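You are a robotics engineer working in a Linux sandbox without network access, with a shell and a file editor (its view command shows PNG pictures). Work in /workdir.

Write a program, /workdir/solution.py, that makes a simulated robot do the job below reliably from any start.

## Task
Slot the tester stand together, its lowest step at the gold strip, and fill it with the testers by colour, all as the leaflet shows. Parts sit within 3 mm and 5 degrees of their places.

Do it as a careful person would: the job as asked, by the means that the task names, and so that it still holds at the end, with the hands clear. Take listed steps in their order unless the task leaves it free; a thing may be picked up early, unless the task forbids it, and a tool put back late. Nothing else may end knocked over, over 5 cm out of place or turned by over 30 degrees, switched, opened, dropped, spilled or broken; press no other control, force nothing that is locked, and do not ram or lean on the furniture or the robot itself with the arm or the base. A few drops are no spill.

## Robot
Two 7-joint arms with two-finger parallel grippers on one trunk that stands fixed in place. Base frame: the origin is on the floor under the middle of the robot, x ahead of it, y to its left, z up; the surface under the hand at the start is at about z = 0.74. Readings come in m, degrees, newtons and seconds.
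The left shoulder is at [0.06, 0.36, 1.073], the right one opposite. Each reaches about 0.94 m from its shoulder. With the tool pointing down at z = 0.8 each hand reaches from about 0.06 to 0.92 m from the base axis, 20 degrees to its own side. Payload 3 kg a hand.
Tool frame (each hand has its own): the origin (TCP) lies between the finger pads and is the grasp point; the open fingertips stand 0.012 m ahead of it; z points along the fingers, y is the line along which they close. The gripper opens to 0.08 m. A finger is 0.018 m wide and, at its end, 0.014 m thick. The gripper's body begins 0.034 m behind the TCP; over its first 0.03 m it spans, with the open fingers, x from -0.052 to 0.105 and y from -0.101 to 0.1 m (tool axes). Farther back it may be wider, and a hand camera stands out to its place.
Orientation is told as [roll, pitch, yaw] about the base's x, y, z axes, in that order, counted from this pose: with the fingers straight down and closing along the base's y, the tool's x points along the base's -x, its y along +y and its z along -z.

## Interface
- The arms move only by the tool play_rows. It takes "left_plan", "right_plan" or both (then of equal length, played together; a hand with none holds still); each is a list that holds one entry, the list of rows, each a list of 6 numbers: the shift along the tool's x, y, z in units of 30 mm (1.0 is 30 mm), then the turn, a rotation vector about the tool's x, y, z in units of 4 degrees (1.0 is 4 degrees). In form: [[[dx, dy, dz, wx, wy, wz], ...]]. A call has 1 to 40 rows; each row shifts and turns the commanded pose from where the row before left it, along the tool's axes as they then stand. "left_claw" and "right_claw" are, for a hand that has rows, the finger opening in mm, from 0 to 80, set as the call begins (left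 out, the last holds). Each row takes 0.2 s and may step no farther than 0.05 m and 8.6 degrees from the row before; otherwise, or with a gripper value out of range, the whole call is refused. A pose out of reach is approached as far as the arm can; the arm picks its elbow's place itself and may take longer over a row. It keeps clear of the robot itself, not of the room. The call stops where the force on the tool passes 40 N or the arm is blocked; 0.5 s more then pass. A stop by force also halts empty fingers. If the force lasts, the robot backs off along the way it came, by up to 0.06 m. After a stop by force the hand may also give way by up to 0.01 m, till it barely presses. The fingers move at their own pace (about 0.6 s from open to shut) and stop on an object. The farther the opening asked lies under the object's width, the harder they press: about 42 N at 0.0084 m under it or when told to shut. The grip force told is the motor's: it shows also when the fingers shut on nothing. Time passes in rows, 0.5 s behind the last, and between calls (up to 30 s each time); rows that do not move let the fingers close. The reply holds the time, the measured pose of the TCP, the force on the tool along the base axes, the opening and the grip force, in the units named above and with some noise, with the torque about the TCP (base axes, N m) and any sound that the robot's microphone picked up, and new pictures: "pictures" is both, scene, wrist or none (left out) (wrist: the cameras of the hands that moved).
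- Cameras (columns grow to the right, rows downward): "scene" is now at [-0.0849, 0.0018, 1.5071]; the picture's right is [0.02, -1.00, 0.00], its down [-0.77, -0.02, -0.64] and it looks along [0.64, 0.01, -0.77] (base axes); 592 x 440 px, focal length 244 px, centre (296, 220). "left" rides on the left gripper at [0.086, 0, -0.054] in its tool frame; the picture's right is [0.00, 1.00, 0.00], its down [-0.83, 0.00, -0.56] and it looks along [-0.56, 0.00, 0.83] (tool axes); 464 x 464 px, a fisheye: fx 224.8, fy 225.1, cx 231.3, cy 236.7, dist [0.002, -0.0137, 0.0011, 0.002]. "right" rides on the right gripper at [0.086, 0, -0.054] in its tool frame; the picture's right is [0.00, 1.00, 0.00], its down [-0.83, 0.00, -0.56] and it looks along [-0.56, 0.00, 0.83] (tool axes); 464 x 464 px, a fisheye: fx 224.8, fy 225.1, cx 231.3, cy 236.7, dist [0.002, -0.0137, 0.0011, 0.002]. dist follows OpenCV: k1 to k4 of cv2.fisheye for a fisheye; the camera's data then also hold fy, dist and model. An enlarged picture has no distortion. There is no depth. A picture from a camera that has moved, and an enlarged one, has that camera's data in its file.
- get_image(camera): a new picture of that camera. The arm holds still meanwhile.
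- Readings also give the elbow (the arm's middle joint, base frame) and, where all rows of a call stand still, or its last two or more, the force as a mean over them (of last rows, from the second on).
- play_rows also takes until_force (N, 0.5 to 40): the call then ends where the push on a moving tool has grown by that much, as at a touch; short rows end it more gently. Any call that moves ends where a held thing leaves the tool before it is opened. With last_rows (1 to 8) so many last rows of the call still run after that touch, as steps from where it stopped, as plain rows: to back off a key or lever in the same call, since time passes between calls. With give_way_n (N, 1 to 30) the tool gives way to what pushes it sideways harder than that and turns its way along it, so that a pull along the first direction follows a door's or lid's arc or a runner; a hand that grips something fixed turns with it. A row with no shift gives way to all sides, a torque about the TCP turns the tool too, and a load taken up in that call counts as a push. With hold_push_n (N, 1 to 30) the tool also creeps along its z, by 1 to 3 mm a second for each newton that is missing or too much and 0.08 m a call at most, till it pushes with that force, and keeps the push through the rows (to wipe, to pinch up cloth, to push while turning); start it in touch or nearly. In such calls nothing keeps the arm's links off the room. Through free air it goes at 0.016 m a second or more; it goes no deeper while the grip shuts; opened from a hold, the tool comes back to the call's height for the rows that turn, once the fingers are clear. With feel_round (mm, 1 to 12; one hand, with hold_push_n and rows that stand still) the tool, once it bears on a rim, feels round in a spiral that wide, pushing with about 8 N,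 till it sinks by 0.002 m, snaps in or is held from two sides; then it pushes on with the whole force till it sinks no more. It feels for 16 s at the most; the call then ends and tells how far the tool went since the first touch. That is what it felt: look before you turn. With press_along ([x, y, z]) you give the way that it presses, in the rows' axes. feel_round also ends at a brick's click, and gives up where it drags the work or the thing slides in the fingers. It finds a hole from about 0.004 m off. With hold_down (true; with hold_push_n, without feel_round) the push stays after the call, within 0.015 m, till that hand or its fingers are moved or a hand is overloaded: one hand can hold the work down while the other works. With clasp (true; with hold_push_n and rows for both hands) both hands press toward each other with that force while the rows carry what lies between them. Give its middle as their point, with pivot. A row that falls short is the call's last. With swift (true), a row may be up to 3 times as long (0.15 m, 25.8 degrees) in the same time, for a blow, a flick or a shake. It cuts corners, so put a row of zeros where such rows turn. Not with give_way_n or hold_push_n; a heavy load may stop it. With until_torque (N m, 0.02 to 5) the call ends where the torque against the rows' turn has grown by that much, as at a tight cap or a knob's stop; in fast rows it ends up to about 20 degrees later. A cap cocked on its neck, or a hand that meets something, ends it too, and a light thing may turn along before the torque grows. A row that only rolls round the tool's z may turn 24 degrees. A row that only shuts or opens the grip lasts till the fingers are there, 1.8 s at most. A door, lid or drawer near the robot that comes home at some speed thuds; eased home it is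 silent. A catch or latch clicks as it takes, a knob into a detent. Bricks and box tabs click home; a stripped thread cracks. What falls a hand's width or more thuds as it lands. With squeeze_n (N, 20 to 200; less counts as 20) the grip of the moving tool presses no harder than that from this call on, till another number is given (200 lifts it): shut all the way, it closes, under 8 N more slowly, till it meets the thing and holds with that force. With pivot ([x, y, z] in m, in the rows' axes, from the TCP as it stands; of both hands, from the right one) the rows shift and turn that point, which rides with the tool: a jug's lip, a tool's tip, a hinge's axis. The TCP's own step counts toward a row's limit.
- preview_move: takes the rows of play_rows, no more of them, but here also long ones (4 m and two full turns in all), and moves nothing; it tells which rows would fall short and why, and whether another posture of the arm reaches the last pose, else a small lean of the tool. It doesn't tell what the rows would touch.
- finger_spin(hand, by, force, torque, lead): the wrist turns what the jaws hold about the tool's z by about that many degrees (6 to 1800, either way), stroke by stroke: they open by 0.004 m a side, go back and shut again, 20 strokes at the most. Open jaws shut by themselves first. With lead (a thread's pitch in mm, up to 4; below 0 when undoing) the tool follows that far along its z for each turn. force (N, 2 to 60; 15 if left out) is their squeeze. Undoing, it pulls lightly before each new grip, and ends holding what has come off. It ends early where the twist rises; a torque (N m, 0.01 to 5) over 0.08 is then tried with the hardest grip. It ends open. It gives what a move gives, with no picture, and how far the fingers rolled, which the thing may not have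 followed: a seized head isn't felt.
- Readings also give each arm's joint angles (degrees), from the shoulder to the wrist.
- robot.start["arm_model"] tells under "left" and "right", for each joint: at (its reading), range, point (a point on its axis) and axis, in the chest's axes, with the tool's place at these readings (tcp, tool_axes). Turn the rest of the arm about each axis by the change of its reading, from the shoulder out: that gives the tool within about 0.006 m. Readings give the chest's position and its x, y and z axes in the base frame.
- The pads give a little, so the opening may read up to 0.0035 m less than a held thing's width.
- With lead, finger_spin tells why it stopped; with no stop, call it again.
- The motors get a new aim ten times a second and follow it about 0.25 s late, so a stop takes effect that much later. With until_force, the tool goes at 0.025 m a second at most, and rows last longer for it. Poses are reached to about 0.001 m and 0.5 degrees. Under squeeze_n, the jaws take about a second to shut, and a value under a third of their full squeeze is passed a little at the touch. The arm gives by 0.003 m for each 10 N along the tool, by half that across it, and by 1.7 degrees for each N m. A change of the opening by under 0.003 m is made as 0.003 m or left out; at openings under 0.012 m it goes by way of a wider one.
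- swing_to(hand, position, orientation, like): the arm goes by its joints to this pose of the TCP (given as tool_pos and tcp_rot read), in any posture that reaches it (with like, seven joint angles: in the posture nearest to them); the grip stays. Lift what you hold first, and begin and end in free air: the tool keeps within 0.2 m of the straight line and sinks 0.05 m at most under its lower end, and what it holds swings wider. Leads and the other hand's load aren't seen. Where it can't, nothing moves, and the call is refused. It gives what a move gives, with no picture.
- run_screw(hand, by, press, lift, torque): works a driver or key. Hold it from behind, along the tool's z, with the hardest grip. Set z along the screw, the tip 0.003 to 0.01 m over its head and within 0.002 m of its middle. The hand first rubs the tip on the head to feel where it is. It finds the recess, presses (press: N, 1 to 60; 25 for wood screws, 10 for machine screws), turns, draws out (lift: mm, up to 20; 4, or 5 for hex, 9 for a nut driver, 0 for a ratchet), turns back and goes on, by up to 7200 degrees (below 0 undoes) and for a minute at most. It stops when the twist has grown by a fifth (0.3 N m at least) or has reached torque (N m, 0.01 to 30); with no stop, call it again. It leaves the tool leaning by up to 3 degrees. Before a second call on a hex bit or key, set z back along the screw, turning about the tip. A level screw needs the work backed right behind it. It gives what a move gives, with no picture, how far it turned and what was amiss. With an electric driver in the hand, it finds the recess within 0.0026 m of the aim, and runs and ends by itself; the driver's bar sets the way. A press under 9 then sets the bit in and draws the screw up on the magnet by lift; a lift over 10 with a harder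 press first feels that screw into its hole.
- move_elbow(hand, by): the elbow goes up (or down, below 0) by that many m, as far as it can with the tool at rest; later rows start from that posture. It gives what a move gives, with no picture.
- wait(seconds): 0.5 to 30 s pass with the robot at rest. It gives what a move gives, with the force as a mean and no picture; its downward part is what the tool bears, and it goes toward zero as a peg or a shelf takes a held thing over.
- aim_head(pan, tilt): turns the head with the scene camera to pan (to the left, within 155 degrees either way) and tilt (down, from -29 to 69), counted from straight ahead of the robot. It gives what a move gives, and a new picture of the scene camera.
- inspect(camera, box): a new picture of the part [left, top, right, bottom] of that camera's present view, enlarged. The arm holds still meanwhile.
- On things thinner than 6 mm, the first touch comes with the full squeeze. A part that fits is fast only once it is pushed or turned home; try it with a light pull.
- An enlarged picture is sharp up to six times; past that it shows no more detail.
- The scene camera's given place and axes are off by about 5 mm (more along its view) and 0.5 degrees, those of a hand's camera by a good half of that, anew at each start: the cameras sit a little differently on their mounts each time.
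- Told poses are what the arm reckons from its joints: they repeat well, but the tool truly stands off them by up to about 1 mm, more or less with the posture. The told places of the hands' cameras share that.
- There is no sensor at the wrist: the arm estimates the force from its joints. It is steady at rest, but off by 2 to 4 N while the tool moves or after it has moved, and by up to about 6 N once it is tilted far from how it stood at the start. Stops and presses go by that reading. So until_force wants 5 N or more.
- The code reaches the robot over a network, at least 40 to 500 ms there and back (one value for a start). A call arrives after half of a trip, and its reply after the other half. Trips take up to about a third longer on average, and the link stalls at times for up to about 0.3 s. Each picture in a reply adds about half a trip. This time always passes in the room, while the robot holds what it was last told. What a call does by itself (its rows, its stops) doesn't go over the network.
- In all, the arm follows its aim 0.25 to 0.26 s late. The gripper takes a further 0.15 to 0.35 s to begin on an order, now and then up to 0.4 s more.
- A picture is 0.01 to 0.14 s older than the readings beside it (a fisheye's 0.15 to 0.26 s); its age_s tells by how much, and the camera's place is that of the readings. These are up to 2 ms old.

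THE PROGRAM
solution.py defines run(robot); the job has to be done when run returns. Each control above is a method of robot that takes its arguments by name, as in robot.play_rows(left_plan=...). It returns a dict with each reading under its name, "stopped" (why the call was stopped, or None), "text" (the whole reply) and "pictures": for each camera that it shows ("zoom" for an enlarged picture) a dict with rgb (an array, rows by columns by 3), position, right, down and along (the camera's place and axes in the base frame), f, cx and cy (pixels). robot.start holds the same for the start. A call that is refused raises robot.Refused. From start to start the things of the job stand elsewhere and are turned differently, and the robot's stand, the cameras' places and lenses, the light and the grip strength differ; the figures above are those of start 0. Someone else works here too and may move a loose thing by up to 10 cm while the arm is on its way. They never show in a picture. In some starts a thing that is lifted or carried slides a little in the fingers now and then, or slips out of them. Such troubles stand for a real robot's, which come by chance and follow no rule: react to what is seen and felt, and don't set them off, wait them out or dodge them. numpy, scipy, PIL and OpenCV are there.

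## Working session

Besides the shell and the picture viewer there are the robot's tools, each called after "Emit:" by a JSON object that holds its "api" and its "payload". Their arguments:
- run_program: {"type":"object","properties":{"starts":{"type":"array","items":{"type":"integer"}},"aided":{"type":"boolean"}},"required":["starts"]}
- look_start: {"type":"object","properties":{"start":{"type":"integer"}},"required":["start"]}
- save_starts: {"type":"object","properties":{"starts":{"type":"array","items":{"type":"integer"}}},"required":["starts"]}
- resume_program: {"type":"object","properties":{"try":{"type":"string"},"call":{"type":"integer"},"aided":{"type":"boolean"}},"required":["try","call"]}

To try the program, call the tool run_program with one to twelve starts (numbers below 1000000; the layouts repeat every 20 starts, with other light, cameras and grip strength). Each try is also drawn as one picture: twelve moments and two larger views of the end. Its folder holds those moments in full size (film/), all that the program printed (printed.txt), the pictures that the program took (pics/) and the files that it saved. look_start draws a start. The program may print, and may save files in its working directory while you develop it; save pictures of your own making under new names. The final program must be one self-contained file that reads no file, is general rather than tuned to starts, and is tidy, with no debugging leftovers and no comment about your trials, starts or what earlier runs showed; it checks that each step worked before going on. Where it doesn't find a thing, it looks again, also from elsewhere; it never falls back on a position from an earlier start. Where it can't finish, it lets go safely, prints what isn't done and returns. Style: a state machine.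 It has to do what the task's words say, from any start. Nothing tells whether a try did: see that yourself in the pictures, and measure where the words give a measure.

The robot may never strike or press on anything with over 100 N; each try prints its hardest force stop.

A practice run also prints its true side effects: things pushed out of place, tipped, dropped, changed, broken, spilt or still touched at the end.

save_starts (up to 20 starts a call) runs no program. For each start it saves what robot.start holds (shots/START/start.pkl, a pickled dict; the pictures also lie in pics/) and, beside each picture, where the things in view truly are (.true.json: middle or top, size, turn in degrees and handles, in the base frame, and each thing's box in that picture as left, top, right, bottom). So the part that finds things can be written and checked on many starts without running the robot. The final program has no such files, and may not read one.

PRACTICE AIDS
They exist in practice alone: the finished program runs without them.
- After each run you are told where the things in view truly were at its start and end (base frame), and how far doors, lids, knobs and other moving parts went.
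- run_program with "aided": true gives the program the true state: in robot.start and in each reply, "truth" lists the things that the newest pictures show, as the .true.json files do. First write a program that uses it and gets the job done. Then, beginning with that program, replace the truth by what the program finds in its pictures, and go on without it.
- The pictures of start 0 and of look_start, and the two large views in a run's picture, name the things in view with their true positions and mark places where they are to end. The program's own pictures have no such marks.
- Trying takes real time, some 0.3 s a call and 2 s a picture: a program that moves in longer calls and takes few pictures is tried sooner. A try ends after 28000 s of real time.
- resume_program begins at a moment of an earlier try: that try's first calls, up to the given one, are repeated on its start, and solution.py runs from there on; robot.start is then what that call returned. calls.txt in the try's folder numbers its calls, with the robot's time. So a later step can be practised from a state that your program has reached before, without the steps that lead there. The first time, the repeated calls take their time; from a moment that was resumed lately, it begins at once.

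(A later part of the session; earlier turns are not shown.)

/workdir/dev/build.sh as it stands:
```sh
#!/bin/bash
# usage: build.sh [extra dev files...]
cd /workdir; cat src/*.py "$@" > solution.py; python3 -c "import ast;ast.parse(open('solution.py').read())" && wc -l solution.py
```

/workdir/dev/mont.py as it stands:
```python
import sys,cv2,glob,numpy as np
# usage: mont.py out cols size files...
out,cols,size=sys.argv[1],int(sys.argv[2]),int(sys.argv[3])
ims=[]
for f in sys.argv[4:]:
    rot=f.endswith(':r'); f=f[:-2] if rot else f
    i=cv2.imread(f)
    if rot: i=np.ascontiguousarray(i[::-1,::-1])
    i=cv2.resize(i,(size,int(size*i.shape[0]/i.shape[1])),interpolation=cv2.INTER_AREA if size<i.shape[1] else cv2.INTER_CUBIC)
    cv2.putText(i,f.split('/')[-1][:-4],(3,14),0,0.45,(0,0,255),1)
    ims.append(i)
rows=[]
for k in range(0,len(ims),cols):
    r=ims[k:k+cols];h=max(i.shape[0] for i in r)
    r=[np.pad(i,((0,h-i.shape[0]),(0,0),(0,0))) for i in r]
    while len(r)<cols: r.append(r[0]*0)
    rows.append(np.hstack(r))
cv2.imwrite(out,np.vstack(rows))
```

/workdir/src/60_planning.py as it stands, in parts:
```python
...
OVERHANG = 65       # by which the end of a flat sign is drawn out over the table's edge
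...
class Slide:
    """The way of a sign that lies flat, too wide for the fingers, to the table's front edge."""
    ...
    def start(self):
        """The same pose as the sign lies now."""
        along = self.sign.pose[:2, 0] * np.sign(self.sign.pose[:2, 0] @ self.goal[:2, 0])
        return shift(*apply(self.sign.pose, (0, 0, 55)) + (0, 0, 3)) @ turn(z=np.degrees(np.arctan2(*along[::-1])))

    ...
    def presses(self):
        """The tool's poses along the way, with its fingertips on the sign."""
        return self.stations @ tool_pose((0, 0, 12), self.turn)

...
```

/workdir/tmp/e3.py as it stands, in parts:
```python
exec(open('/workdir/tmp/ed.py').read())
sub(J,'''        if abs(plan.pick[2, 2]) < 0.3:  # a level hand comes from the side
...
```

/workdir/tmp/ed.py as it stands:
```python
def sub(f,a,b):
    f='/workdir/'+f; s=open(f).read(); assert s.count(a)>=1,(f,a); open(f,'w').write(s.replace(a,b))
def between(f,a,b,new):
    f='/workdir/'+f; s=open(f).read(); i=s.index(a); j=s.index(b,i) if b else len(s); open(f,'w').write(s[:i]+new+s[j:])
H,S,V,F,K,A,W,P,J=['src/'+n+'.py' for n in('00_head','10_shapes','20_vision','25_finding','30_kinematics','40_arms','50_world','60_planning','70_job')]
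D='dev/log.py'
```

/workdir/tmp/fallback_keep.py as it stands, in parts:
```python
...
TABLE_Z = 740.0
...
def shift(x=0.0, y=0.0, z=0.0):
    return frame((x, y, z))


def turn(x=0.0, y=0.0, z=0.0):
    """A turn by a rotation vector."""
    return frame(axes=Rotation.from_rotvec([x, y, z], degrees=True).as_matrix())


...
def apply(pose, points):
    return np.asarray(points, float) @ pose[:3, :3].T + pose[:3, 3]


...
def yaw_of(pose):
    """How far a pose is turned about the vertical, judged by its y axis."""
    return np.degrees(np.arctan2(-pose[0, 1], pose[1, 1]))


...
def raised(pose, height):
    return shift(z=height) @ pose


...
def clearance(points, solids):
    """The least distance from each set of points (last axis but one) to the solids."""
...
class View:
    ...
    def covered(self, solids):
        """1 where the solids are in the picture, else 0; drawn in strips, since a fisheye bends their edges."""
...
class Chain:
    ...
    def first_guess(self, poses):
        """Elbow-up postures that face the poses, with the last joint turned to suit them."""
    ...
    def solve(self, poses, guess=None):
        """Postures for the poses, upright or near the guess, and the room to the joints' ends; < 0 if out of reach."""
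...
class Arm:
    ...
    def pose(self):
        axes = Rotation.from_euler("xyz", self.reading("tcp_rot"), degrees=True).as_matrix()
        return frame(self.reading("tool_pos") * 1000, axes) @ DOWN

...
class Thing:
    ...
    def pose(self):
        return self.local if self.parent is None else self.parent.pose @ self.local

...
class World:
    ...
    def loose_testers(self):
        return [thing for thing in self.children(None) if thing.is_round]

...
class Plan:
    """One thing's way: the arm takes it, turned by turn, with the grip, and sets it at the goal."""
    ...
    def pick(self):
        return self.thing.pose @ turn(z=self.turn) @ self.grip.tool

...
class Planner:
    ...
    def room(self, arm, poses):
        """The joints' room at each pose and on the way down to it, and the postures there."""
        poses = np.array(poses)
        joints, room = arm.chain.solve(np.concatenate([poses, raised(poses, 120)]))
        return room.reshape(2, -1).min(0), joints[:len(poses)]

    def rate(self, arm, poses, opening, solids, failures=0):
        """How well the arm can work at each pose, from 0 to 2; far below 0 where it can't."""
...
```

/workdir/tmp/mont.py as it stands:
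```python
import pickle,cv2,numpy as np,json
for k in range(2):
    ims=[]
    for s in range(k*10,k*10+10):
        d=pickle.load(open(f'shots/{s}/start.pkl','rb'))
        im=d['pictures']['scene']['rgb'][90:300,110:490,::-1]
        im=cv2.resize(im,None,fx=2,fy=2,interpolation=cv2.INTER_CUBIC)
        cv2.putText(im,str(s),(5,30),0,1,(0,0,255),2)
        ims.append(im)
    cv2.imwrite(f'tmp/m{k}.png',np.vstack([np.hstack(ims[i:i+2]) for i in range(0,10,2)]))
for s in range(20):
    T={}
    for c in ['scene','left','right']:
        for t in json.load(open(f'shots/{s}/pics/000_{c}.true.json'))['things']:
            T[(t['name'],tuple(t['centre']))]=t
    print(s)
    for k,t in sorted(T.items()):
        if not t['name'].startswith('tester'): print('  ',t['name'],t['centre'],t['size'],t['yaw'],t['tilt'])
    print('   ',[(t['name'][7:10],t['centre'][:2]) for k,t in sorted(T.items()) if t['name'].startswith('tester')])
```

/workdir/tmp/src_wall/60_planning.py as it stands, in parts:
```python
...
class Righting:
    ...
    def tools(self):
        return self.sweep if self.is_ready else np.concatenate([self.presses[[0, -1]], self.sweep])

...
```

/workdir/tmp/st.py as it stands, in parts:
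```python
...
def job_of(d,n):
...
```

```bash
cd /workdir; for s in 0 5 15 2; do echo "== $s"; grep -v "fit SIGN" runs/082_start$s/log.txt | grep -E "STATE|DROP|STOP|REFUSED" | awk '/ DROP header/{c++} c>=1' | cut -c1-130 | head -36; done
```

```text
== 0
132.2 #78 DROP header sign 30.0 (1.3992752567384583, -15.178481761711996)
135.6 #81 STATE recover
137.2 #82 STATE failed header sign
137.2 #82 STATE choose
137.2 #82 STATE search
154.0 #91    DROPPED header sign True [ 666.5 -311.8  796.4   -0.3 -144.1 -107.5]
154.0 #91 STATE choose
154.0 #91 STATE choose_for_flat_sign 
154.0 #91 STATE failed header sign
154.0 #91 STATE choose
154.0 #91 STATE choose_for_flat_sign 
154.0 #91 STATE failed header sign
154.0 #91 STATE choose
154.0 #91 STATE choose_for_flat_sign 
154.0 #91 STATE failed header sign
154.0 #91 STATE choose
154.0 #91 STATE choose_for_flat_sign 
154.0 #91 STATE failed header sign
154.0 #91 STATE choose
154.0 #91 STATE search
189.9 #100    DROPPED header sign True [ 666.5 -312.   796.1 -106.2    0.2    0.2]
189.9 #100 STATE choose
189.9 #100 STATE choose_for_flat_sign 
189.9 #100 STATE failed header sign
189.9 #100 STATE choose
189.9 #100 STATE choose_for_flat_sign 
189.9 #100 STATE failed header sign
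189.9 #100 STATE choose
189.9 #100 STATE choose_for_flat_sign 
189.9 #100 STATE failed header sign
189.9 #100 STATE choose
189.9 #100 STATE finish
189.9 #100 STATE report
== 5
139.2 #80 DROP header sign 10.0 (-11.675748082853074, -7.369586820854963)
142.5 #83 STATE recover
144.1 #84 STATE failed header sign
144.1 #84 STATE choose
144.1 #84 STATE search
157.5 #93    DROPPED header sign True [ 601.3 -390.5  743.1   90.3    3.6    4. ]
157.5 #93 STATE choose
157.5 #93 STATE choose_for_flat_sign 
157.5 #93 STATE failed header sign
157.5 #93 STATE choose
157.5 #93 STATE choose_for_flat_sign 
157.5 #93 STATE failed header sign
157.5 #93 STATE choose
157.5 #93 STATE choose_for_flat_sign 
157.5 #93 STATE failed header sign
157.5 #93 STATE choose
157.5 #93 STATE choose_for_flat_sign 
157.5 #93 STATE failed header sign
157.5 #93 STATE choose
157.5 #93 STATE search
195.4 #102    DROPPED header sign True [ 601.2 -390.4  743.4   -5.   125.1 -124.3]
195.4 #102 STATE choose
195.4 #102 STATE choose_for_flat_sign 
195.4 #102 STATE failed header sign
195.4 #102 STATE choose
195.4 #102 STATE choose_for_flat_sign 
195.4 #102 STATE failed header sign
195.4 #102 STATE choose
195.4 #102 STATE choose_for_flat_sign 
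195.4 #102 STATE failed header sign
195.4 #102 STATE choose
195.4 #102 STATE finish
195.4 #102 STATE report
== 15
181.6 #80 DROP header sign 10.0 (1.8735058035678718, -19.390330461487054)
186.3 #83 STATE recover
188.3 #84 STATE failed header sign
188.3 #84 STATE choose
188.3 #84 STATE search
209.4 #93    DROPPED header sign True [ 479.2 -526.6  743.3  -72.9   10.9  -14.6]
209.4 #93 STATE choose
209.4 #93 STATE choose_for_flat_sign 
209.4 #93 STATE failed header sign
209.4 #93 STATE choose
209.4 #93 STATE choose_for_flat_sign 
209.4 #93 STATE failed header sign
209.4 #93 STATE choose
209.4 #93 STATE choose_for_flat_sign 
209.4 #93 STATE failed header sign
209.4 #93 STATE choose
209.4 #93 STATE choose_for_flat_sign 
209.4 #93 STATE failed header sign
209.4 #93 STATE choose
209.4 #93 STATE search
253.6 #102    DROPPED header sign True [ 479.  -526.3  743.3   15.    99.   132.9]
253.6 #102 STATE choose
253.6 #102 STATE choose_for_flat_sign 
253.6 #102 STATE failed header sign
253.6 #102 STATE choose
253.6 #102 STATE choose_for_flat_sign 
253.6 #102 STATE failed header sign
253.6 #102 STATE choose
253.6 #102 STATE choose_for_flat_sign 
253.6 #102 STATE failed header sign
253.6 #102 STATE choose
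253.6 #102 STATE finish
253.6 #102 STATE report
== 2
153.7 #79 DROP header sign 10.0 (0.32520380033874235, -29.53329202249706)
157.9 #82 STATE recover
159.8 #83 STATE failed header sign
159.8 #83 STATE choose
159.8 #83 STATE search
174.3 #92    DROPPED header sign True [ 589.7 -353.7  742.4   68.6    0.8    2.1]
174.3 #92 STATE choose
174.3 #92 STATE choose_for_flat_sign 
174.3 #92 STATE set_aside purple spray
174.3 #92 STATE take purple spray right turn 90 grip [0] seating False
198.1 #94       fit DROPPER pr 5.0 d [ 2.4 15.2  0.  -0.   0.   0. ] q 0.18 141 0.8
198.1 #94       fit DROPPER pr 5 d [10.9  0.5  0.   0.  -0.   0. ] q 0.19 184 1.0
198.1 #94       fit DROPPER pr 5 d [-3.4 -0.3  0.   0.   0.  -0. ] q 0.18 177 1.0
198.1 #94       fit DROPPER pr 5 d [ 6.  -5.4 -0.   0.   0.   6.8] q 0.62 142 0.8
198.1 #94       fit DROPPER pr 5 d [ 3.4  5.6 -0.  -0.  -0.  -1.9] q 0.25 136 0.8
198.1 #94       fit DROPPER pr 5 d [-5.7 -3.9 -0.   0.  -0.   2. ] q 0.29 136 0.7
198.1 #94       fit DROPPER pr 5 d [-2.5  4.  -0.  -0.  -0.   0.8] q 0.22 154 1.0
198.1 #94       fit DROPPER pr 5 d [-10.5   1.8   0.   -0.   -0.   -2.1] q 0.23 87 0.6
198.1 #94       fit DROPPER pr 5 d [-0.8 -9.6 -0.   0.  -0.   2.2] q 0.33 88 0.5
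198.1 #94       fit DROPPER pr 5 d [ 1.3  4.7 -0.  -0.  -0.  -2.8] q 0.19 167 0.9
198.1 #94       fit DROPPER pr 5 d [ 8.5  2.8  0.  -0.   0.  -5.6] q 0.16 158 1.0
198.1 #94       fit DROPPER pr 5 d [ 2.7  0.6  0.  -0.  -0.   1.1] q 0.38 79 0.5
198.1 #94       fit DROPPER pr 5 d [-5.1 -1.  -0.   0.   0.   1.8] q 0.18 94 0.6
198.1 #94 STATE failed purple spray
198.1 #94 STATE choose
198.1 #94 STATE choose_for_flat_sign 
198.1 #94 STATE set_aside red dropper
198.1 #94 STATE take red dropper right turn 0 grip [7] seating False
217.7 #96       fit DROPPER pr 5.0 d [ 2.3  0.3 -0.   0.   0.   0. ] q 0.84 92 0.6
217.7 #96       fit DROPPER pr 5 d [ 1.4  0.1 -0.   0.  -0.   0. ] q 0.40 132 1.0
217.7 #96       fit DROPPER pr 5 d [ 2.3  3.1 -0.  -0.   0.  -2.1] q 0.86 92 0.6
217.7 #96       fit DROPPER pr 5 d [-2.4 10.8  0.  -0.   0.   0.6] q 0.23 157 0.9
217.7 #96       fit DROPPER pr 5 d [-4.7 -9.4 -0.   0.  -0.  -1.5] q 0.21 43 0.2
217.7 #96       fit DROPPER pr 5 d [-2.4 -0.2 -0.   0.  -0.   1.4] q 0.14 85 0.5
217.7 #96       fit DROPPER pr 5 d [ 6.1 -1.1 -0.   0.   0.   1.4] q 0.13 182 1.0
217.7 #96       fit DROPPER pr 5 d [ 3.6  1.1 -0.  -0.   0.   1.6] q 0.17 120 0.7
```

```bash
cd /workdir; cat > tmp/t_p.py <<'E'
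exec(open('/workdir/tmp/st.py').read())
import time,glob
J,P=job_of('082_start4',154); W=J.world; sign=W.sign; arm=J.right
for roll in (90,-90):
    print('roll',roll)
    for yaw in (-45,-30,-15,0,15,30,45):
        row=[]
        for y in np.arange(200,760,50):
            g=shift(296-65,-y,746)@turn(z=yaw)@shift(125)
            row.append(J.planner.room(arm,[g@turn(x=roll)@shift(z=-55)@sign.grips[1].tool])[0][0])
        print('%4d'%yaw,np.round(row).astype(int))
for d,n in (('082_start0',91),('082_start5',93),('082_start15',93),('082_start2',92)):
    J,P=job_of(d,n); W=J.world; sign=W.sign
    print(d,'mid',apply(sign.pose,(0,0,55)),'x',sign.pose[:3,0],'z',sign.pose[:3,2],'rack',W.rack.pose[:3,3],yaw_of(W.rack.pose),'table',W.table.min(0),W.table.max(0))
    print('   others',[(t.name,t.pose[:2,3].round().tolist()) for t in W.things if t.local is not None and t.pose[1,3]*np.sign(sign.pose[1,3])>150])
E
python3 tmp/t_p.py 2>&1 | cut -c1-650; python3 dev/mont.py tmp/m.png 2 700 runs/082_start0/film/$(ls runs/082_start0/film | tail -1) runs/082_start5/film/$(ls runs/082_start5/film | tail -1) runs/082_start15/film/$(ls runs/082_start15/film | tail -1) runs/082_start2/film/$(ls runs/082_start2/film | tail -1); ls runs/082_start0/film
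```

```text
roll 90
 -45 [  18   11    4   -1   -6   -9 -103 -103  -10  -17    6   14]
 -30 [  12    6   -1   -6   -9 -103  -74   -7   -1    5   12   19]
 -15 [  6   0  -5  -9 -10 -73  -6  -1   4  11  18  25]
   0 [  1  -5  -8 -10 -72 -53  -2   4  11  18  25  33]
  15 [-106 -104 -103  -71  -53   -2    4   10   17   25   32   41]
  30 [-104 -103  -72  -52   -3    3    9   16   24   32   40   44]
  45 [-103  -52  -53   -3    2    8   15   23   31   39   45   41]
roll -90
 -45 [  18   11    4   -1   -6  -12 -103 -103  -80  -99    6   14]
 -30 [  12    5   -1   -6   -9 -103  -73   -7   -1    5   12   19]
 -15 [  6   0  -5  -9 -11 -72  -6  -1   4  11  18  23]
   0 [  1  -5  -8 -11 -72 -55  -2   4  11  18  23  18]
  15 [-106 -104 -103  -71  -55   -2    4   10   17   23   18   14]
  30 [-104 -103  -71  -52   -3    3    9   16   23   20   16   12]
  45 [-103  -52  -54   -3    2    8   15   23   21   18   15   12]
082_start0 mid [ 666.4 -259.1  780.8] x [-1.  0.  0.] z [-0.   1.  -0.3] rack [ 633.8 -266.4  760. ] -0.35570978923144003 table [ 296. -674.] [996. 722.]
   others [('rack', [634.0, -266.0]), ('cross brace', [634.0, -291.0]), ('header sign', [666.0, -312.0]), ('purple spray', [587.0, -448.0]), ('black spray', [319.0, -232.0]), ('red dropper', [405.0, -322.0]), ('white pot', [378.0, -225.0]), ('green pot', [343.0, -376.0])]
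082_start5 mid [ 606.  -445.3  742.8] x [1.  0.1 0. ] z [ 0.1 -1.  -0. ] rack [ 620.1 -281.7  760. ] 2.6843974729584006 table [ 296. -686.] [1004.  718.]
   others [('rack', [620.0, -282.0]), ('cross brace', [621.0, -307.0]), ('header sign', [601.0, -390.0]), ('red dropper', [372.0, -233.0]), ('white pot', [417.0, -169.0]), ('green pot', [428.0, -334.0])]
082_start15 mid [ 494.7 -476.1  758.9] x [ 1.  -0.3 -0. ] z [0.3 0.9 0.3] rack [ 482.8 -353.4  760. ] -17.009837895618627 table [ 192. -726.] [884. 666.]
   others [('rack', [483.0, -353.0]), ('cross brace', [476.0, -377.0]), ('header sign', [479.0, -527.0]), ('purple spray', [242.0, -276.0]), ('white pot', [252.0, -436.0])]
082_start2 mid [ 591.4 -404.8  762.5] x [1. 0. 0.] z [ 0.  -0.9  0.4] rack [ 593.2 -257.4  760. ] 2.0424024899524587 table [ 288. -682.] [980. 706.]
   others [('rack', [593.0, -257.0]), ('cross brace', [594.0, -282.0]), ('header sign', [590.0, -354.0]), ('purple spray', [513.0, -437.0]), ('red dropper', [642.0, -397.0]), ('white pot', [431.0, -410.0]), ('green pot', [372.0, -211.0])]
00_0s.png
01_15s.png
02_29s.png
03_57s.png
04_71s.png
05_82s.png
06_93s.png
07_110s.png
08_128s.png
09_153s.png
10_175s.png
11_190s.png
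```

View /workdir/tmp/m.png

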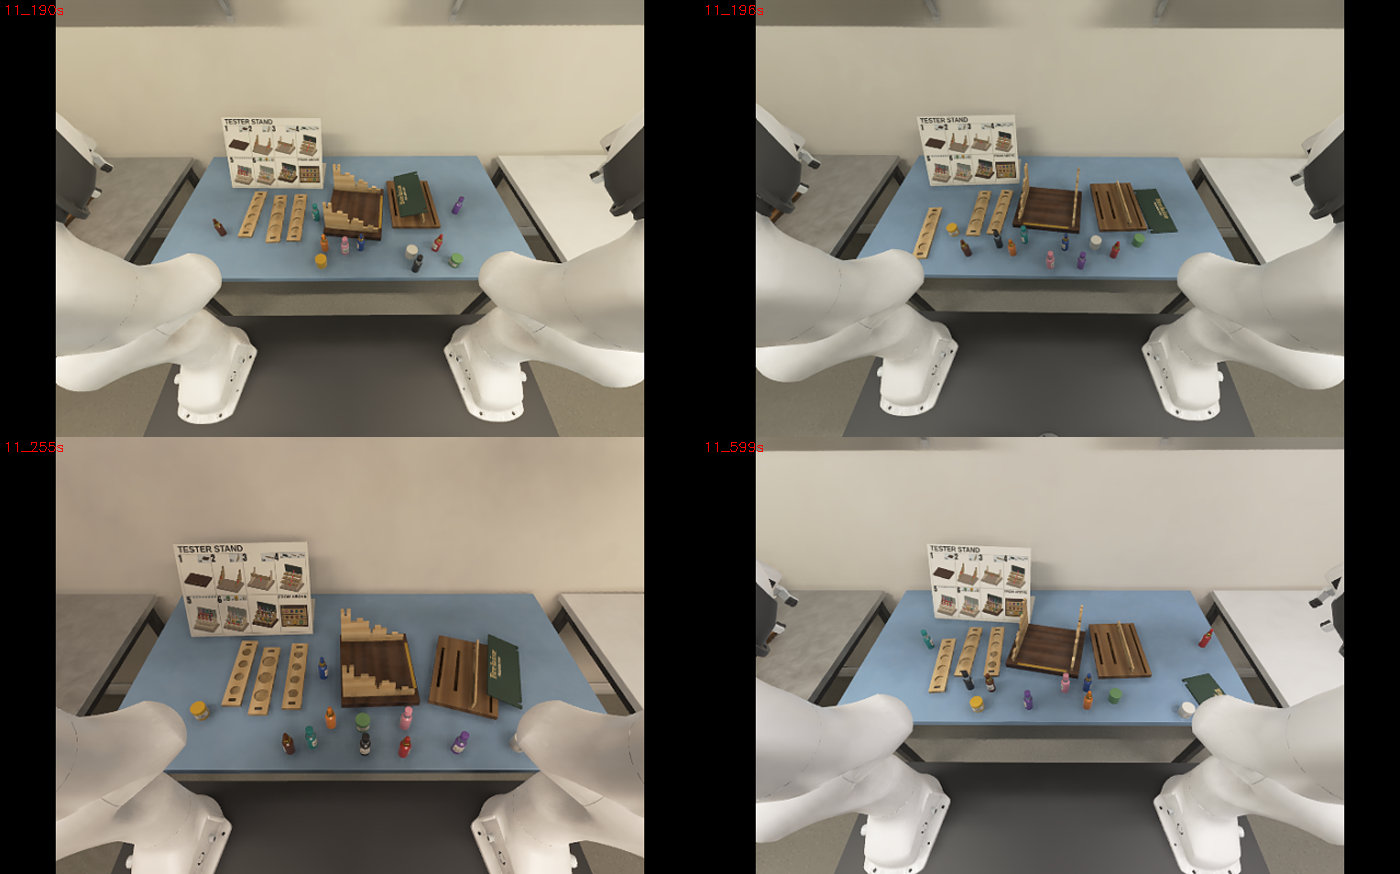

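```bash
cd /workdir; cat src/30_kinematics.py; sed -n 80,112p src/60_planning.py
```

```text
# ---------------------------------------------------------------------------------------------------
# The hand and the arm as geometry
# ---------------------------------------------------------------------------------------------------

DOWN = turn(y=180)  # the tool with its fingers straight down, closing along y, its camera toward -x
PALM = [box(-18, 18, -101, 101, -105, -34), box(-52, -18, -17, 17, -81, -45)]
CAMERA_AND_WRIST = [box(75, 110, -13, 13, -81, -47), box(18, 85, -13, 13, -102, -72), cylinder(90, -150, -108),
                    cylinder(50, -260, -150)]


def fingers(opening):
    return [box(-9, 9, side * opening / 2, side * (opening / 2 + thickness), *span)
            for side in (-1, 1) for thickness, span in ((14.5, (-12, 12)), (21, (-22, -12)), (26, (-34, -22)))]


@cache
def hand_skin(opening):
    return np.concatenate([solid.skin(7) for solid in fingers(opening)]
                          + [solid.skin(12) for solid in PALM + CAMERA_AND_WRIST])


def tool_pose(position, yaw=0.0, lean=0.0):
    """The tool pointing down, turned by yaw, with the hand leaning toward its camera's side."""
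    return shift(*position) @ turn(z=yaw) @ turn(y=-lean) @ DOWN


class Chain:
    """An arm's joints; works on many postures at once."""
    LIMB_RADIUS = 58

    def __init__(self, model, chest):
        self.rest = np.array(model["at"], float)
        self.axes = unit(model["axis"]) @ chest[:3, :3].T
        self.points = apply(chest, np.array(model["point"]) * 1000)
        self.low, self.high = np.array(model["range"], float).T
        axes = Rotation.from_matrix(np.array(model["tool_axes"]).T).as_matrix()
        self.tool = chest @ frame(np.array(model["tcp"]) * 1000, axes)
        self.shoulder = self.points[0]
        self.upper_arm = cylinder(165, -90, 340).moved(frame(self.shoulder))  # with the room kept free round it

    def forward(self, joints):
        """The tool's poses, and each joint's axis and point."""
        pose = np.tile(np.eye(4), (len(joints), 1, 1))
        axes, points = [], []
        for axis, point, angle in zip(self.axes, self.points, np.radians(joints - self.rest).T):
            axes.append(pose[:, :3, :3] @ axis)
            points.append(pose[:, :3, :3] @ point + pose[:, :3, 3])
            step = np.tile(np.eye(4), (len(joints), 1, 1))
            step[:, :3, :3] = Rotation.from_rotvec(angle[:, None] * axis).as_matrix()
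            step[:, :3, 3] = point - step[:, :3, :3] @ point
            pose = pose @ step
        return pose @ self.tool, np.stack(axes, 1), np.stack(points, 1)

    def limbs(self, joints):
        """The middles of balls that fill the forearm, with its bulge at one side of the wrist."""
        _, axes, points = self.forward(joints)
        line = points[:, 3, None] + (points[:, 4] - points[:, 3])[:, None] * np.linspace(0, 1, 7)[:, None]
        return np.concatenate([line, line[:, -2:] + 72 * np.sign(self.axes[0, 2]) * axes[:, 5, None]], 1)

    def limb_gaps(self, joints, solids):
        return clearance(self.limbs(joints), solids) - self.LIMB_RADIUS

    def first_guess(self, poses):
        """Elbow-up postures that face the poses, with the last joint turned to suit them."""
        offset = poses[:, :3, 3] - 200 * poses[:, :3, 2] - self.shoulder
        joints = np.tile([0.0, 25, 0, 95, 0, 60, 0], (len(poses), 1))
        joints[:, 0] = np.degrees(np.arctan2(offset[:, 1], offset[:, 0])) * np.sign(self.axes[0, 2])
        tools, axes, _ = self.forward(joints)
        across = np.cross(tools[:, :3, 1], poses[:, :3, 1])
        roll = np.arctan2((across * axes[:, 6]).sum(1), (tools[:, :3, 1] * poses[:, :3, 1]).sum(1))
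        joints[:, 6] = np.degrees(roll)
        return joints

    def solve(self, poses, guess=None):
        """Postures for the poses, upright or near the guess, and the room to the joints' ends; < 0 if out of reach."""
        poses = np.asarray(poses)
        joints = self.first_guess(poses) if guess is None else np.array(np.broadcast_to(guess, (len(poses), 7)))
        low = np.maximum(self.low, [-180, -180, -180, 30, -180, -180, -360])
        upright = np.array([0, 0, 0.25, 0, 0.05, 0, 0]) * (guess is None)
        middle = (self.low[6] + self.high[6]) / 2
        for step in range(30):
            if guess is None:
                joints[:, 6] = (joints[:, 6] - middle + 180) % 360 - 180 + middle
            tools, axes, points = self.forward(joints)
            twist = Rotation.from_matrix(poses[:, :3, :3] @ tools[:, :3, :3].transpose(0, 2, 1)).as_rotvec()
            error = np.c_[(poses[:, :3, 3] - tools[:, :3, 3]) / 300, twist]
            jacobian = np.concatenate([np.cross(axes, tools[:, None, :3, 3] - points) / 300, axes], 2)
            solver = jacobian @ np.linalg.inv(jacobian.transpose(0, 2, 1) @ jacobian + 0.002 * np.eye(6))
            crowding = np.maximum(low + 25 - joints, 0) - np.maximum(joints + 25 - self.high, 0)
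            wish = np.radians(0.8 * crowding - upright * joints)[..., None] * (step < 24)
            change = wish + solver @ (error[..., None] - jacobian.transpose(0, 2, 1) @ wish)
            joints += np.clip(np.degrees(change[..., 0]), -20, 20)
        room = np.minimum(joints - low, self.high - joints).min(1)
        return joints, np.where(np.abs(error).max(1) < 0.003, room, -99.0)
class Planner:
    def __init__(self, world, arms):
        self.world, self.arms = world, arms

    def room(self, arm, poses):
        """The joints' room at each pose and on the way down to it, and the postures there."""
        poses = np.array(poses)
        joints, room = arm.chain.solve(np.concatenate([poses, raised(poses, 120)]))
        return room.reshape(2, -1).min(0), joints[:len(poses)]

    def rate(self, arm, poses, opening, solids, failures=0):
        """How well the arm can work at each pose, from 0 to 2; far below 0 where it can't."""
        room, joints = self.room(arm, poses)
        merits, reached = np.full(len(room), RULED_OUT), room > LEAST_ROOM
        if reached.any():
            solids = solids + [other.chain.upper_arm for other in self.arms if other is not arm]
            skins = spread(hand_skin(opening), np.array(poses)[reached])
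            gaps = np.minimum(clearance(skins, solids), arm.chain.limb_gaps(joints[reached], solids))
            across = np.maximum(-np.array(poses)[reached, 1, 3] * arm.outward - 80, 0)
            merit = np.minimum(room[reached], 30) / 30 + np.minimum(gaps, 15) / 15 - across / 250
            clear = (gaps > max(0, LEAST_GAP - failures / 2)) & (skins[..., 2].min(1) > TABLE_Z)
            merits[reached] = np.where(clear, merit, RULED_OUT)
        return merits

    def seat_goals(self, thing):
        """The poses on the plinth in which a thing may be seated, with their costs."""
        if thing.is_round:
            return [(thing.seat @ turn(z=90 + yaw), cost) for yaw, cost in SEAT_TURNS.items()]
        return [(thing.seat @ turn(z=yaw), yaw / 600) for yaw in thing.turns]

    def plan(self, thing, arms, goals, seating=False, ignoring=()):
        """The best plan that brings a thing to one of the goals, or None."""
        solids = self.world.solids([thing, thing.parent, *ignoring, *self.world.held()])
```

```bash
cd /workdir; cat > tmp/t_p.py <<'E'
exec(open('/workdir/tmp/st.py').read())
J,P=job_of('082_start4',154); W=J.world; sign=W.sign; arm=J.right
p=Plan(sign,arm,sign.grips[1],180); print(p.pick.round(2)); print(arm.chain.low,arm.chain.high)
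print(arm.chain.first_guess(np.array([p.pick,raised(p.pick,120)])))
print(arm.chain.solve(np.array([p.pick,raised(p.pick,120)])))
for roll in (90,-90):
    g=shift(296-65,-640,746)@turn(z=15)@shift(125)@turn(x=roll)@shift(z=-55)@sign.grips[1].tool
    print(g.round(2));print(arm.chain.first_guess(np.array([g])),arm.chain.solve(np.array([g,raised(g,120)])))
E
python3 tmp/t_p.py 2>&1 | cut -c1-250; grep -n "chain.solve\|first_guess" src/*
```

```text
[[   0.2    0.     1.   257.6]
 [  -1.     0.     0.2 -631.1]
 [  -0.    -1.     0.   741.1]
 [   0.     0.     0.     1. ]]
[-164.  -99. -164.    6. -164.  -33. -209.] [164.  99. 164. 174. 164. 179. 119.]
[[-89.9  25.    0.   95.    0.   60.  -54.3]
 [-89.9  25.    0.   95.    0.   60.  -54.3]]
(array([[ -83.7,    9.3,    0. ,  135. ,   80. ,  -20. , -134.3],
       [ -80.4, -163.5,   12.3,  256. ,   93.8,  102. , -181.2]]), array([-99., -82.]))
[[  -0.3   -0.     1.   252.2]
 [   1.     0.     0.3 -634.3]
 [  -0.     1.    -0.   746. ]
 [   0.     0.     0.     1. ]]
[[-90.2  25.    0.   95.    0.   60.   -7. ]] (array([[-99.6,  48.2,   7.1, 137.9,  70.7,  83.1, -93.8],
       [-95.4,  23.9,   3.4, 151. ,  72.7,  90.2, -84.6]]), array([36.1, 23. ]))
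[[   0.3   -0.     1.   252.2]
 [  -1.     0.     0.3 -634.3]
 [  -0.    -1.    -0.   746. ]
 [   0.     0.     0.     1. ]]
[[-90.2  25.    0.   95.    0.   60.  173. ]] (array([[-100.4,   48.3,    7.7,  137.9,   70.3,   82.6,   86.4],
       [ -95.3,   23.9,    3.4,  151. ,   72.7,   90.2,   95.3]]), array([32.6, 23. ]))
src/30_kinematics.py:64:    def first_guess(self, poses):
src/30_kinematics.py:78:        joints = self.first_guess(poses) if guess is None else np.array(np.broadcast_to(guess, (len(poses), 7)))
src/60_planning.py:87:        joints, room = arm.chain.solve(np.concatenate([poses, raised(poses, 120)]))
src/60_planning.py:360:            joints, room = arm.chain.solve(poses, guess)
src/60_planning.py:367:                joints, room = arm.chain.solve([hub], end[1])
```

```bash
cd /workdir; rm -rf tmp/src_ctx22a; cp -r src tmp/src_ctx22a; python3 - <<'E'
exec(open('/workdir/tmp/ed.py').read())
sub(K,'''        across = np.cross(tools[:, :3, 1], poses[:, :3, 1])
        roll = np.arctan2((across * axes[:, 6]).sum(1), (tools[:, :3, 1] * poses[:, :3, 1]).sum(1))
''','''        have, want = tools[:, :3, :2], poses[:, :3, :2]
        across = np.cross(have, want, axis=1).sum(2)
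        roll = np.arctan2((across * axes[:, 6]).sum(1), (have * want).sum((1, 2)))
''')
E
dev/build.sh dev/log.py; cat dev/dbg.py | head -20; python3 tmp/t_p.py 2>&1 | head -9| cut -c1-250
cat > tmp/t_q.py <<'E'
exec(open('/workdir/tmp/st.py').read())
import collections
for d,n in (('082_start0',91),('082_start5',93),('082_start15',93),('082_start2',92)):
    J,P=job_of(d,n); W=J.world; sign=W.sign; pl=J.planner; table=W.table
    for ign in ((),W.loose_testers()):
        why=collections.Counter()
        arm=J.right
        for y in np.arange(300,(arm.outward*table[:,1]).max()-80,35):
          for yaw in (-15,0,15,30):
            for hand in (90,-90):
                s=Slide(sign,arm,shift(table[:,0].min()-OVERHANG,arm.outward*y,TABLE_Z+6)@turn(z=-arm.outward*yaw)@shift(125),hand)
                solids=W.solids([sign,*ign])
                touched=(clearance(s.covered[...,None,:],solids)<5).sum(1)
                room=pl.room(arm,[s.goal@turn(x=90)@shift(z=-55)@sign.grips[1].tool])[0][0]
                m=pl.rate(arm,s.presses,s.OPENING,solids)
                if room<10: why['room']+=1
                elif touched[-1] or touched.max()>touched[0]+3: why['touch %s'%touched.tolist()]+=1
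                elif m.min()<-50: why['hand %s'%(m>-50).astype(int).tolist()]+=1
                else: why['ok']+=1
        print(d,len(ign),'start z',s.start[2,3].round(),dict(why.most_common(7)))
E
python3 tmp/t_q.py | cut -c1-420
```

```text
2501 solution.py
import sys,glob,json,pickle
exec(''.join(open(f).read() for f in sorted(glob.glob('/workdir/src/*.py'))))
def load(f):
    z=json.load(open(f[:-4]+'.json'));z['rgb']=cv2.imread(f)[...,::-1];return z
def overlay(view,items,scale=2,blockers=(),im=None):
    if im is None: im=cv2.resize((view.rgb[...,::-1]*255).astype(np.uint8),None,fx=scale,fy=scale,interpolation=cv2.INTER_CUBIC)
    for shape,pose,col in items:
        P,_=shape.edges(apply(inverse(pose),view.eye)); P=apply(pose,P)
        ok=np.ones(len(P),bool)
        for s in list(blockers)+view.hand: ok&=~s.hides(view.eye,P+unit(view.eye-P),-0.2)
        for u in (view.pixels(P[ok])+0.5)*scale-0.5:
            if 0<=u[0]<im.shape[1]-1 and 0<=u[1]<im.shape[0]-1: im[int(u[1]+.5),int(u[0]+.5)]=col
    return im
def tpose(t,dz):
    return shift(*(np.array(t['centre'])*1000+[0,0,dz]))@turn(z=t['yaw'])
def truth(s):
    T=json.load(open(f'/workdir/shots/{s%20}/pics/000_scene.true.json'))['things']
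    N=['plinth','cheek1','cheek2','brace','sign','white','yellow','green','pshelf','brown','red','orange','blue','bshelf','pink','purple']
    dz={'plinth':13,'cheek1':-60.5,'cheek2':-60.5,'brace':-20,'sign':-55,'pshelf':-6,'bshelf':-6}
    out={n:tpose(t,dz.get(n,0)) for n,t in zip(N,T)}
[[   0.2    0.     1.   257.6]
 [  -1.     0.     0.2 -631.1]
 [  -0.    -1.     0.   741.1]
 [   0.     0.     0.     1. ]]
[-164.  -99. -164.    6. -164.  -33. -209.] [164.  99. 164. 174. 164. 179. 119.]
[[-89.9  25.    0.   95.    0.   60.  171.2]
 [-89.9  25.    0.   95.    0.   60.  171.2]]
(array([[-100.2,   49.6,    7.4,  139.5,   75.7,   83.1,   83.7],
       [ -95.8,   24.5,    3.9,  153.5,   78.1,   89.7,   93.2]]), array([34.5, 20.5]))
082_start0 0 start z 784.0 {'room': 64, 'touch [288, 308, 239, 165, 100, 53, 12, 9]': 2, 'touch [288, 308, 222, 137, 72, 25, 0, 0]': 2, 'touch [288, 312, 180, 81, 27, 0, 0, 0]': 2, 'touch [288, 308, 202, 106, 47, 9, 0, 0]': 2}
082_start0 11 start z 784.0 {'room': 64, 'touch [288, 308, 239, 156, 88, 38, 1, 0]': 2, 'touch [288, 308, 222, 131, 64, 21, 0, 0]': 2, 'touch [288, 312, 180, 79, 14, 0, 0, 0]': 2, 'touch [288, 308, 202, 106, 42, 8, 0, 0]': 2}
082_start5 0 start z 746.0 {'room': 64, 'touch [0, 7, 14, 20, 22, 16, 2, 5]': 2, 'touch [0, 2, 3, 4, 6, 5, 0, 0]': 2, 'ok': 2, 'hand [1, 1, 1, 1, 1, 1, 1, 0]': 2}
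082_start5 11 start z 746.0 {'room': 64, 'touch [0, 7, 14, 20, 22, 16, 1, 0]': 2, 'touch [0, 2, 3, 4, 6, 5, 0, 0]': 2, 'ok': 2, 'hand [1, 1, 1, 1, 1, 1, 1, 0]': 2}
082_start15 0 start z 762.0 {'room': 62, 'hand [1, 1, 1, 1, 1, 0, 0, 0]': 6, 'touch [110, 101, 81, 79, 83, 72, 61, 31]': 2, 'touch [110, 80, 39, 22, 17, 7, 4, 3]': 2, 'touch [110, 89, 58, 51, 43, 38, 34, 24]': 2, 'touch [110, 76, 38, 27, 14, 7, 5, 8]': 2, 'hand [1, 1, 1, 1, 1, 1, 0, 0]': 2}
082_start15 11 start z 762.0 {'room': 62, 'hand [1, 1, 1, 1, 0, 0, 0, 0]': 6, 'hand [1, 1, 1, 1, 1, 0, 0, 0]': 6, 'touch [110, 101, 81, 68, 63, 53, 41, 12]': 2, 'touch [110, 89, 58, 42, 32, 27, 20, 4]': 2, 'hand [1, 1, 1, 1, 1, 1, 0, 0]': 2}
082_start2 0 start z 766.0 {'room': 64, 'touch [49, 54, 54, 48, 46, 46, 25, 21]': 2, 'touch [49, 47, 42, 33, 31, 31, 20, 13]': 2, 'hand [0, 0, 0, 0, 1, 1, 1, 1]': 2, 'touch [49, 41, 35, 23, 21, 18, 13, 4]': 2}
082_start2 11 start z 766.0 {'room': 64, 'hand [1, 1, 1, 1, 1, 1, 0, 0]': 4, 'ok': 2, 'hand [1, 1, 1, 1, 1, 1, 1, 0]': 2}
```

```bash
cd /workdir; cat > tmp/t_r.py <<'E'
exec(open('/workdir/tmp/st.py').read())
J,P=job_of('082_start15',93); W=J.world; sign=W.sign; pl=J.planner; table=W.table; arm=J.right
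print(table.round().tolist())
for y in np.arange(400,(arm.outward*table[:,1]).max()-80,35):
  for yaw in (0,15,30,45):
    for hand in (90,-90):
        s=Slide(sign,arm,shift(table[:,0].min()-OVERHANG,arm.outward*y,TABLE_Z+6)@turn(z=-arm.outward*yaw)@shift(125),hand)
        room=pl.room(arm,[s.goal@turn(x=90)@shift(z=-55)@sign.grips[1].tool])[0][0]
        if room<10: continue
        r,j=pl.room(arm,s.presses)
        print(y,yaw,hand,s.presses[-1][:2,3],r.round(),j[-1].round())
E
python3 tmp/t_r.py | cut -c1-220
```

```text
[[192.0, 467.0], [192.0, -278.0], [196.0, -478.0], [239.0, -547.0], [356.0, -726.0], [804.0, -726.0], [880.0, -722.0], [884.0, -718.0], [884.0, 138.0], [812.0, 666.0], [372.0, 666.0]]
470.0 45 90 [ 215.4 -381.6] [ 27.  19.  12.   4.  -3. -11. -18. -50.] [  -7. -115.    0.  224.    0.   71. -143.]
470.0 45 -90 [ 215.4 -381.6] [ 27.  19.  12.   4.  -3. -11. -18. -50.] [  -7. -115.    0.  224.    0.   71.   37.]
505.0 30 90 [ 235.3 -442.5] [ 27.  20.  14.   7.   0.  -6. -12. -19.] [ -25.   16.   -0.  185.   -0.  -21. -145.]
505.0 30 -90 [ 235.3 -442.5] [ 27.  20.  14.   7.   0.  -6. -12. -19.] [-25.  16.  -0. 185.  -0. -21.  35.]
505.0 45 90 [ 215.4 -416.6] [ 27.  20.  12.   5.  -2.  -9. -17. -51.] [ -20. -120.    0.  225.    0.   75. -155.]
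505.0 45 -90 [ 215.4 -416.6] [ 27.  20.  12.   5.  -2.  -9. -17. -51.] [ -20. -120.    0.  225.    0.   75.   25.]
540.0 15 90 [ 247.7 -507.6] [ 27.  21.  15.   9.   4.  -1.  -6. -11.] [ -38.   15.   -0.  179.   -0.  -13. -143.]
540.0 15 -90 [ 247.7 -507.6] [ 27.  21.  15.   9.   4.  -1.  -6. -11.] [-38.  15.  -0. 179.  -0. -13.  37.]
540.0 30 90 [ 235.3 -477.5] [ 27.  20.  14.   8.   2.  -4. -10. -16.] [ -34.   15.   -0.  183.   -0.  -18. -154.]
540.0 30 -90 [ 235.3 -477.5] [ 27.  20.  14.   8.   2.  -4. -10. -16.] [-34.  15.  -0. 183.  -0. -18.  26.]
540.0 45 90 [ 215.4 -451.6] [ 27.  20.  13.   6.  -1.  -8. -15. -22.] [ -30.   18.   -0.  187.   -0.  -24. -165.]
540.0 45 -90 [ 215.4 -451.6] [ 27.  20.  13.   6.  -1.  -8. -15. -22.] [-30.  18.  -0. 187.  -0. -24.  15.]
575.0 0 90 [ 252. -575.] [27. 22. 17. 12.  8.  4.  1. -2.] [ -48.   15.    0.  171.    0.   -7. -138.]
575.0 0 -90 [ 252. -575.] [27. 22. 17. 12.  8.  4.  1. -2.] [-48.  15.   0. 171.   0.  -7.  42.]
575.0 15 90 [ 247.7 -542.6] [27. 21. 16. 11.  6.  1. -3. -7.] [ -44.   15.    0.  175.   -0.  -10. -149.]
575.0 15 -90 [ 247.7 -542.6] [27. 21. 16. 11.  6.  1. -3. -7.] [-44.  15.  -0. 175.  -0. -10.  31.]
575.0 30 90 [ 235.3 -512.5] [ 27.  21.  15.   9.   3.  -2.  -7. -12.] [ -41.   15.   -0.  180.   -0.  -14. -161.]
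575.0 30 -90 [ 235.3 -512.5] [ 27.  21.  15.   9.   3.  -2.  -7. -12.] [-41.  15.  -0. 180.  -0. -14.  19.]
575.0 45 90 [ 215.4 -486.6] [ 27.  20.  13.   7.   0.  -6. -12. -18.] [ -39.   16.   -0.  184.   -0.  -20. -174.]
575.0 45 -90 [ 215.4 -486.6] [ 27.  20.  13.   7.   0.  -6. -12. -18.] [-39.  16.  -0. 184.  -0. -20.   6.]
610.0 0 90 [ 252. -610.] [27. 22. 17. 13.  9.  6.  4.  3.] [ -52.   16.    0.  167.    0.   -3. -142.]
610.0 0 -90 [ 252. -610.] [27. 22. 17. 13.  9.  6.  4.  3.] [-52.  16.   0. 167.   0.  -3.  38.]
610.0 15 90 [ 247.7 -577.6] [27. 22. 16. 12.  7.  4.  0. -2.] [ -49.   15.    0.  171.    0.   -7. -154.]
610.0 15 -90 [ 247.7 -577.6] [27. 22. 16. 12.  7.  4.  0. -2.] [-49.  15.   0. 171.   0.  -7.  26.]
610.0 30 90 [ 235.3 -547.5] [27. 21. 15. 10.  5.  0. -4. -8.] [ -47.   15.   -0.  176.   -0.  -11. -167.]
610.0 30 -90 [ 235.3 -547.5] [27. 21. 15. 10.  5.  0. -4. -8.] [-47.  15.  -0. 176.  -0. -11.  13.]
610.0 45 90 [ 215.4 -521.6] [ 27.  20.  14.   8.   2.  -4.  -9. -14.] [ -46.   15.   -0.  181.   -0.  -16. -181.]
610.0 45 -90 [ 215.4 -521.6] [ 27.  20.  14.   8.   2.  -4.  -9. -14.] [-46.  15.  -0. 181.  -0. -16.  -1.]
645.0 0 90 [ 252. -645.] [27. 22. 18. 14. 11.  9.  8.  8.] [ -56.   18.    0.  163.    0.   -0. -146.]
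645.0 0 -90 [ 252. -645.] [27. 22. 18. 14. 11.  9.  8.  8.] [-56.  18.   0. 163.   0.  -0.  34.]
645.0 15 90 [ 247.7 -612.6] [27. 22. 17. 13.  9.  6.  4.  3.] [ -53.   16.    0.  167.    0.   -3. -158.]
645.0 15 -90 [ 247.7 -612.6] [27. 22. 17. 13.  9.  6.  4.  3.] [-53.  16.   0. 167.   0.  -3.  22.]
645.0 30 90 [ 235.3 -582.5] [27. 21. 16. 11.  6.  3. -1. -3.] [ -52.   15.    0.  172.    0.   -7. -172.]
645.0 30 -90 [ 235.3 -582.5] [27. 21. 16. 11.  6.  3. -1. -3.] [-52.  15.   0. 172.  -0.  -7.   8.]
645.0 45 90 [ 215.4 -556.6] [27. 21. 14.  9.  3. -1. -5. -9.] [ -50.   15.   -2.  177.   -3.  -12. -185.]
645.0 45 -90 [ 215.4 -556.6] [27. 21. 14.  9.  3. -1. -5. -9.] [-52.  15.  -0. 177.  -0. -12.  -7.]
```

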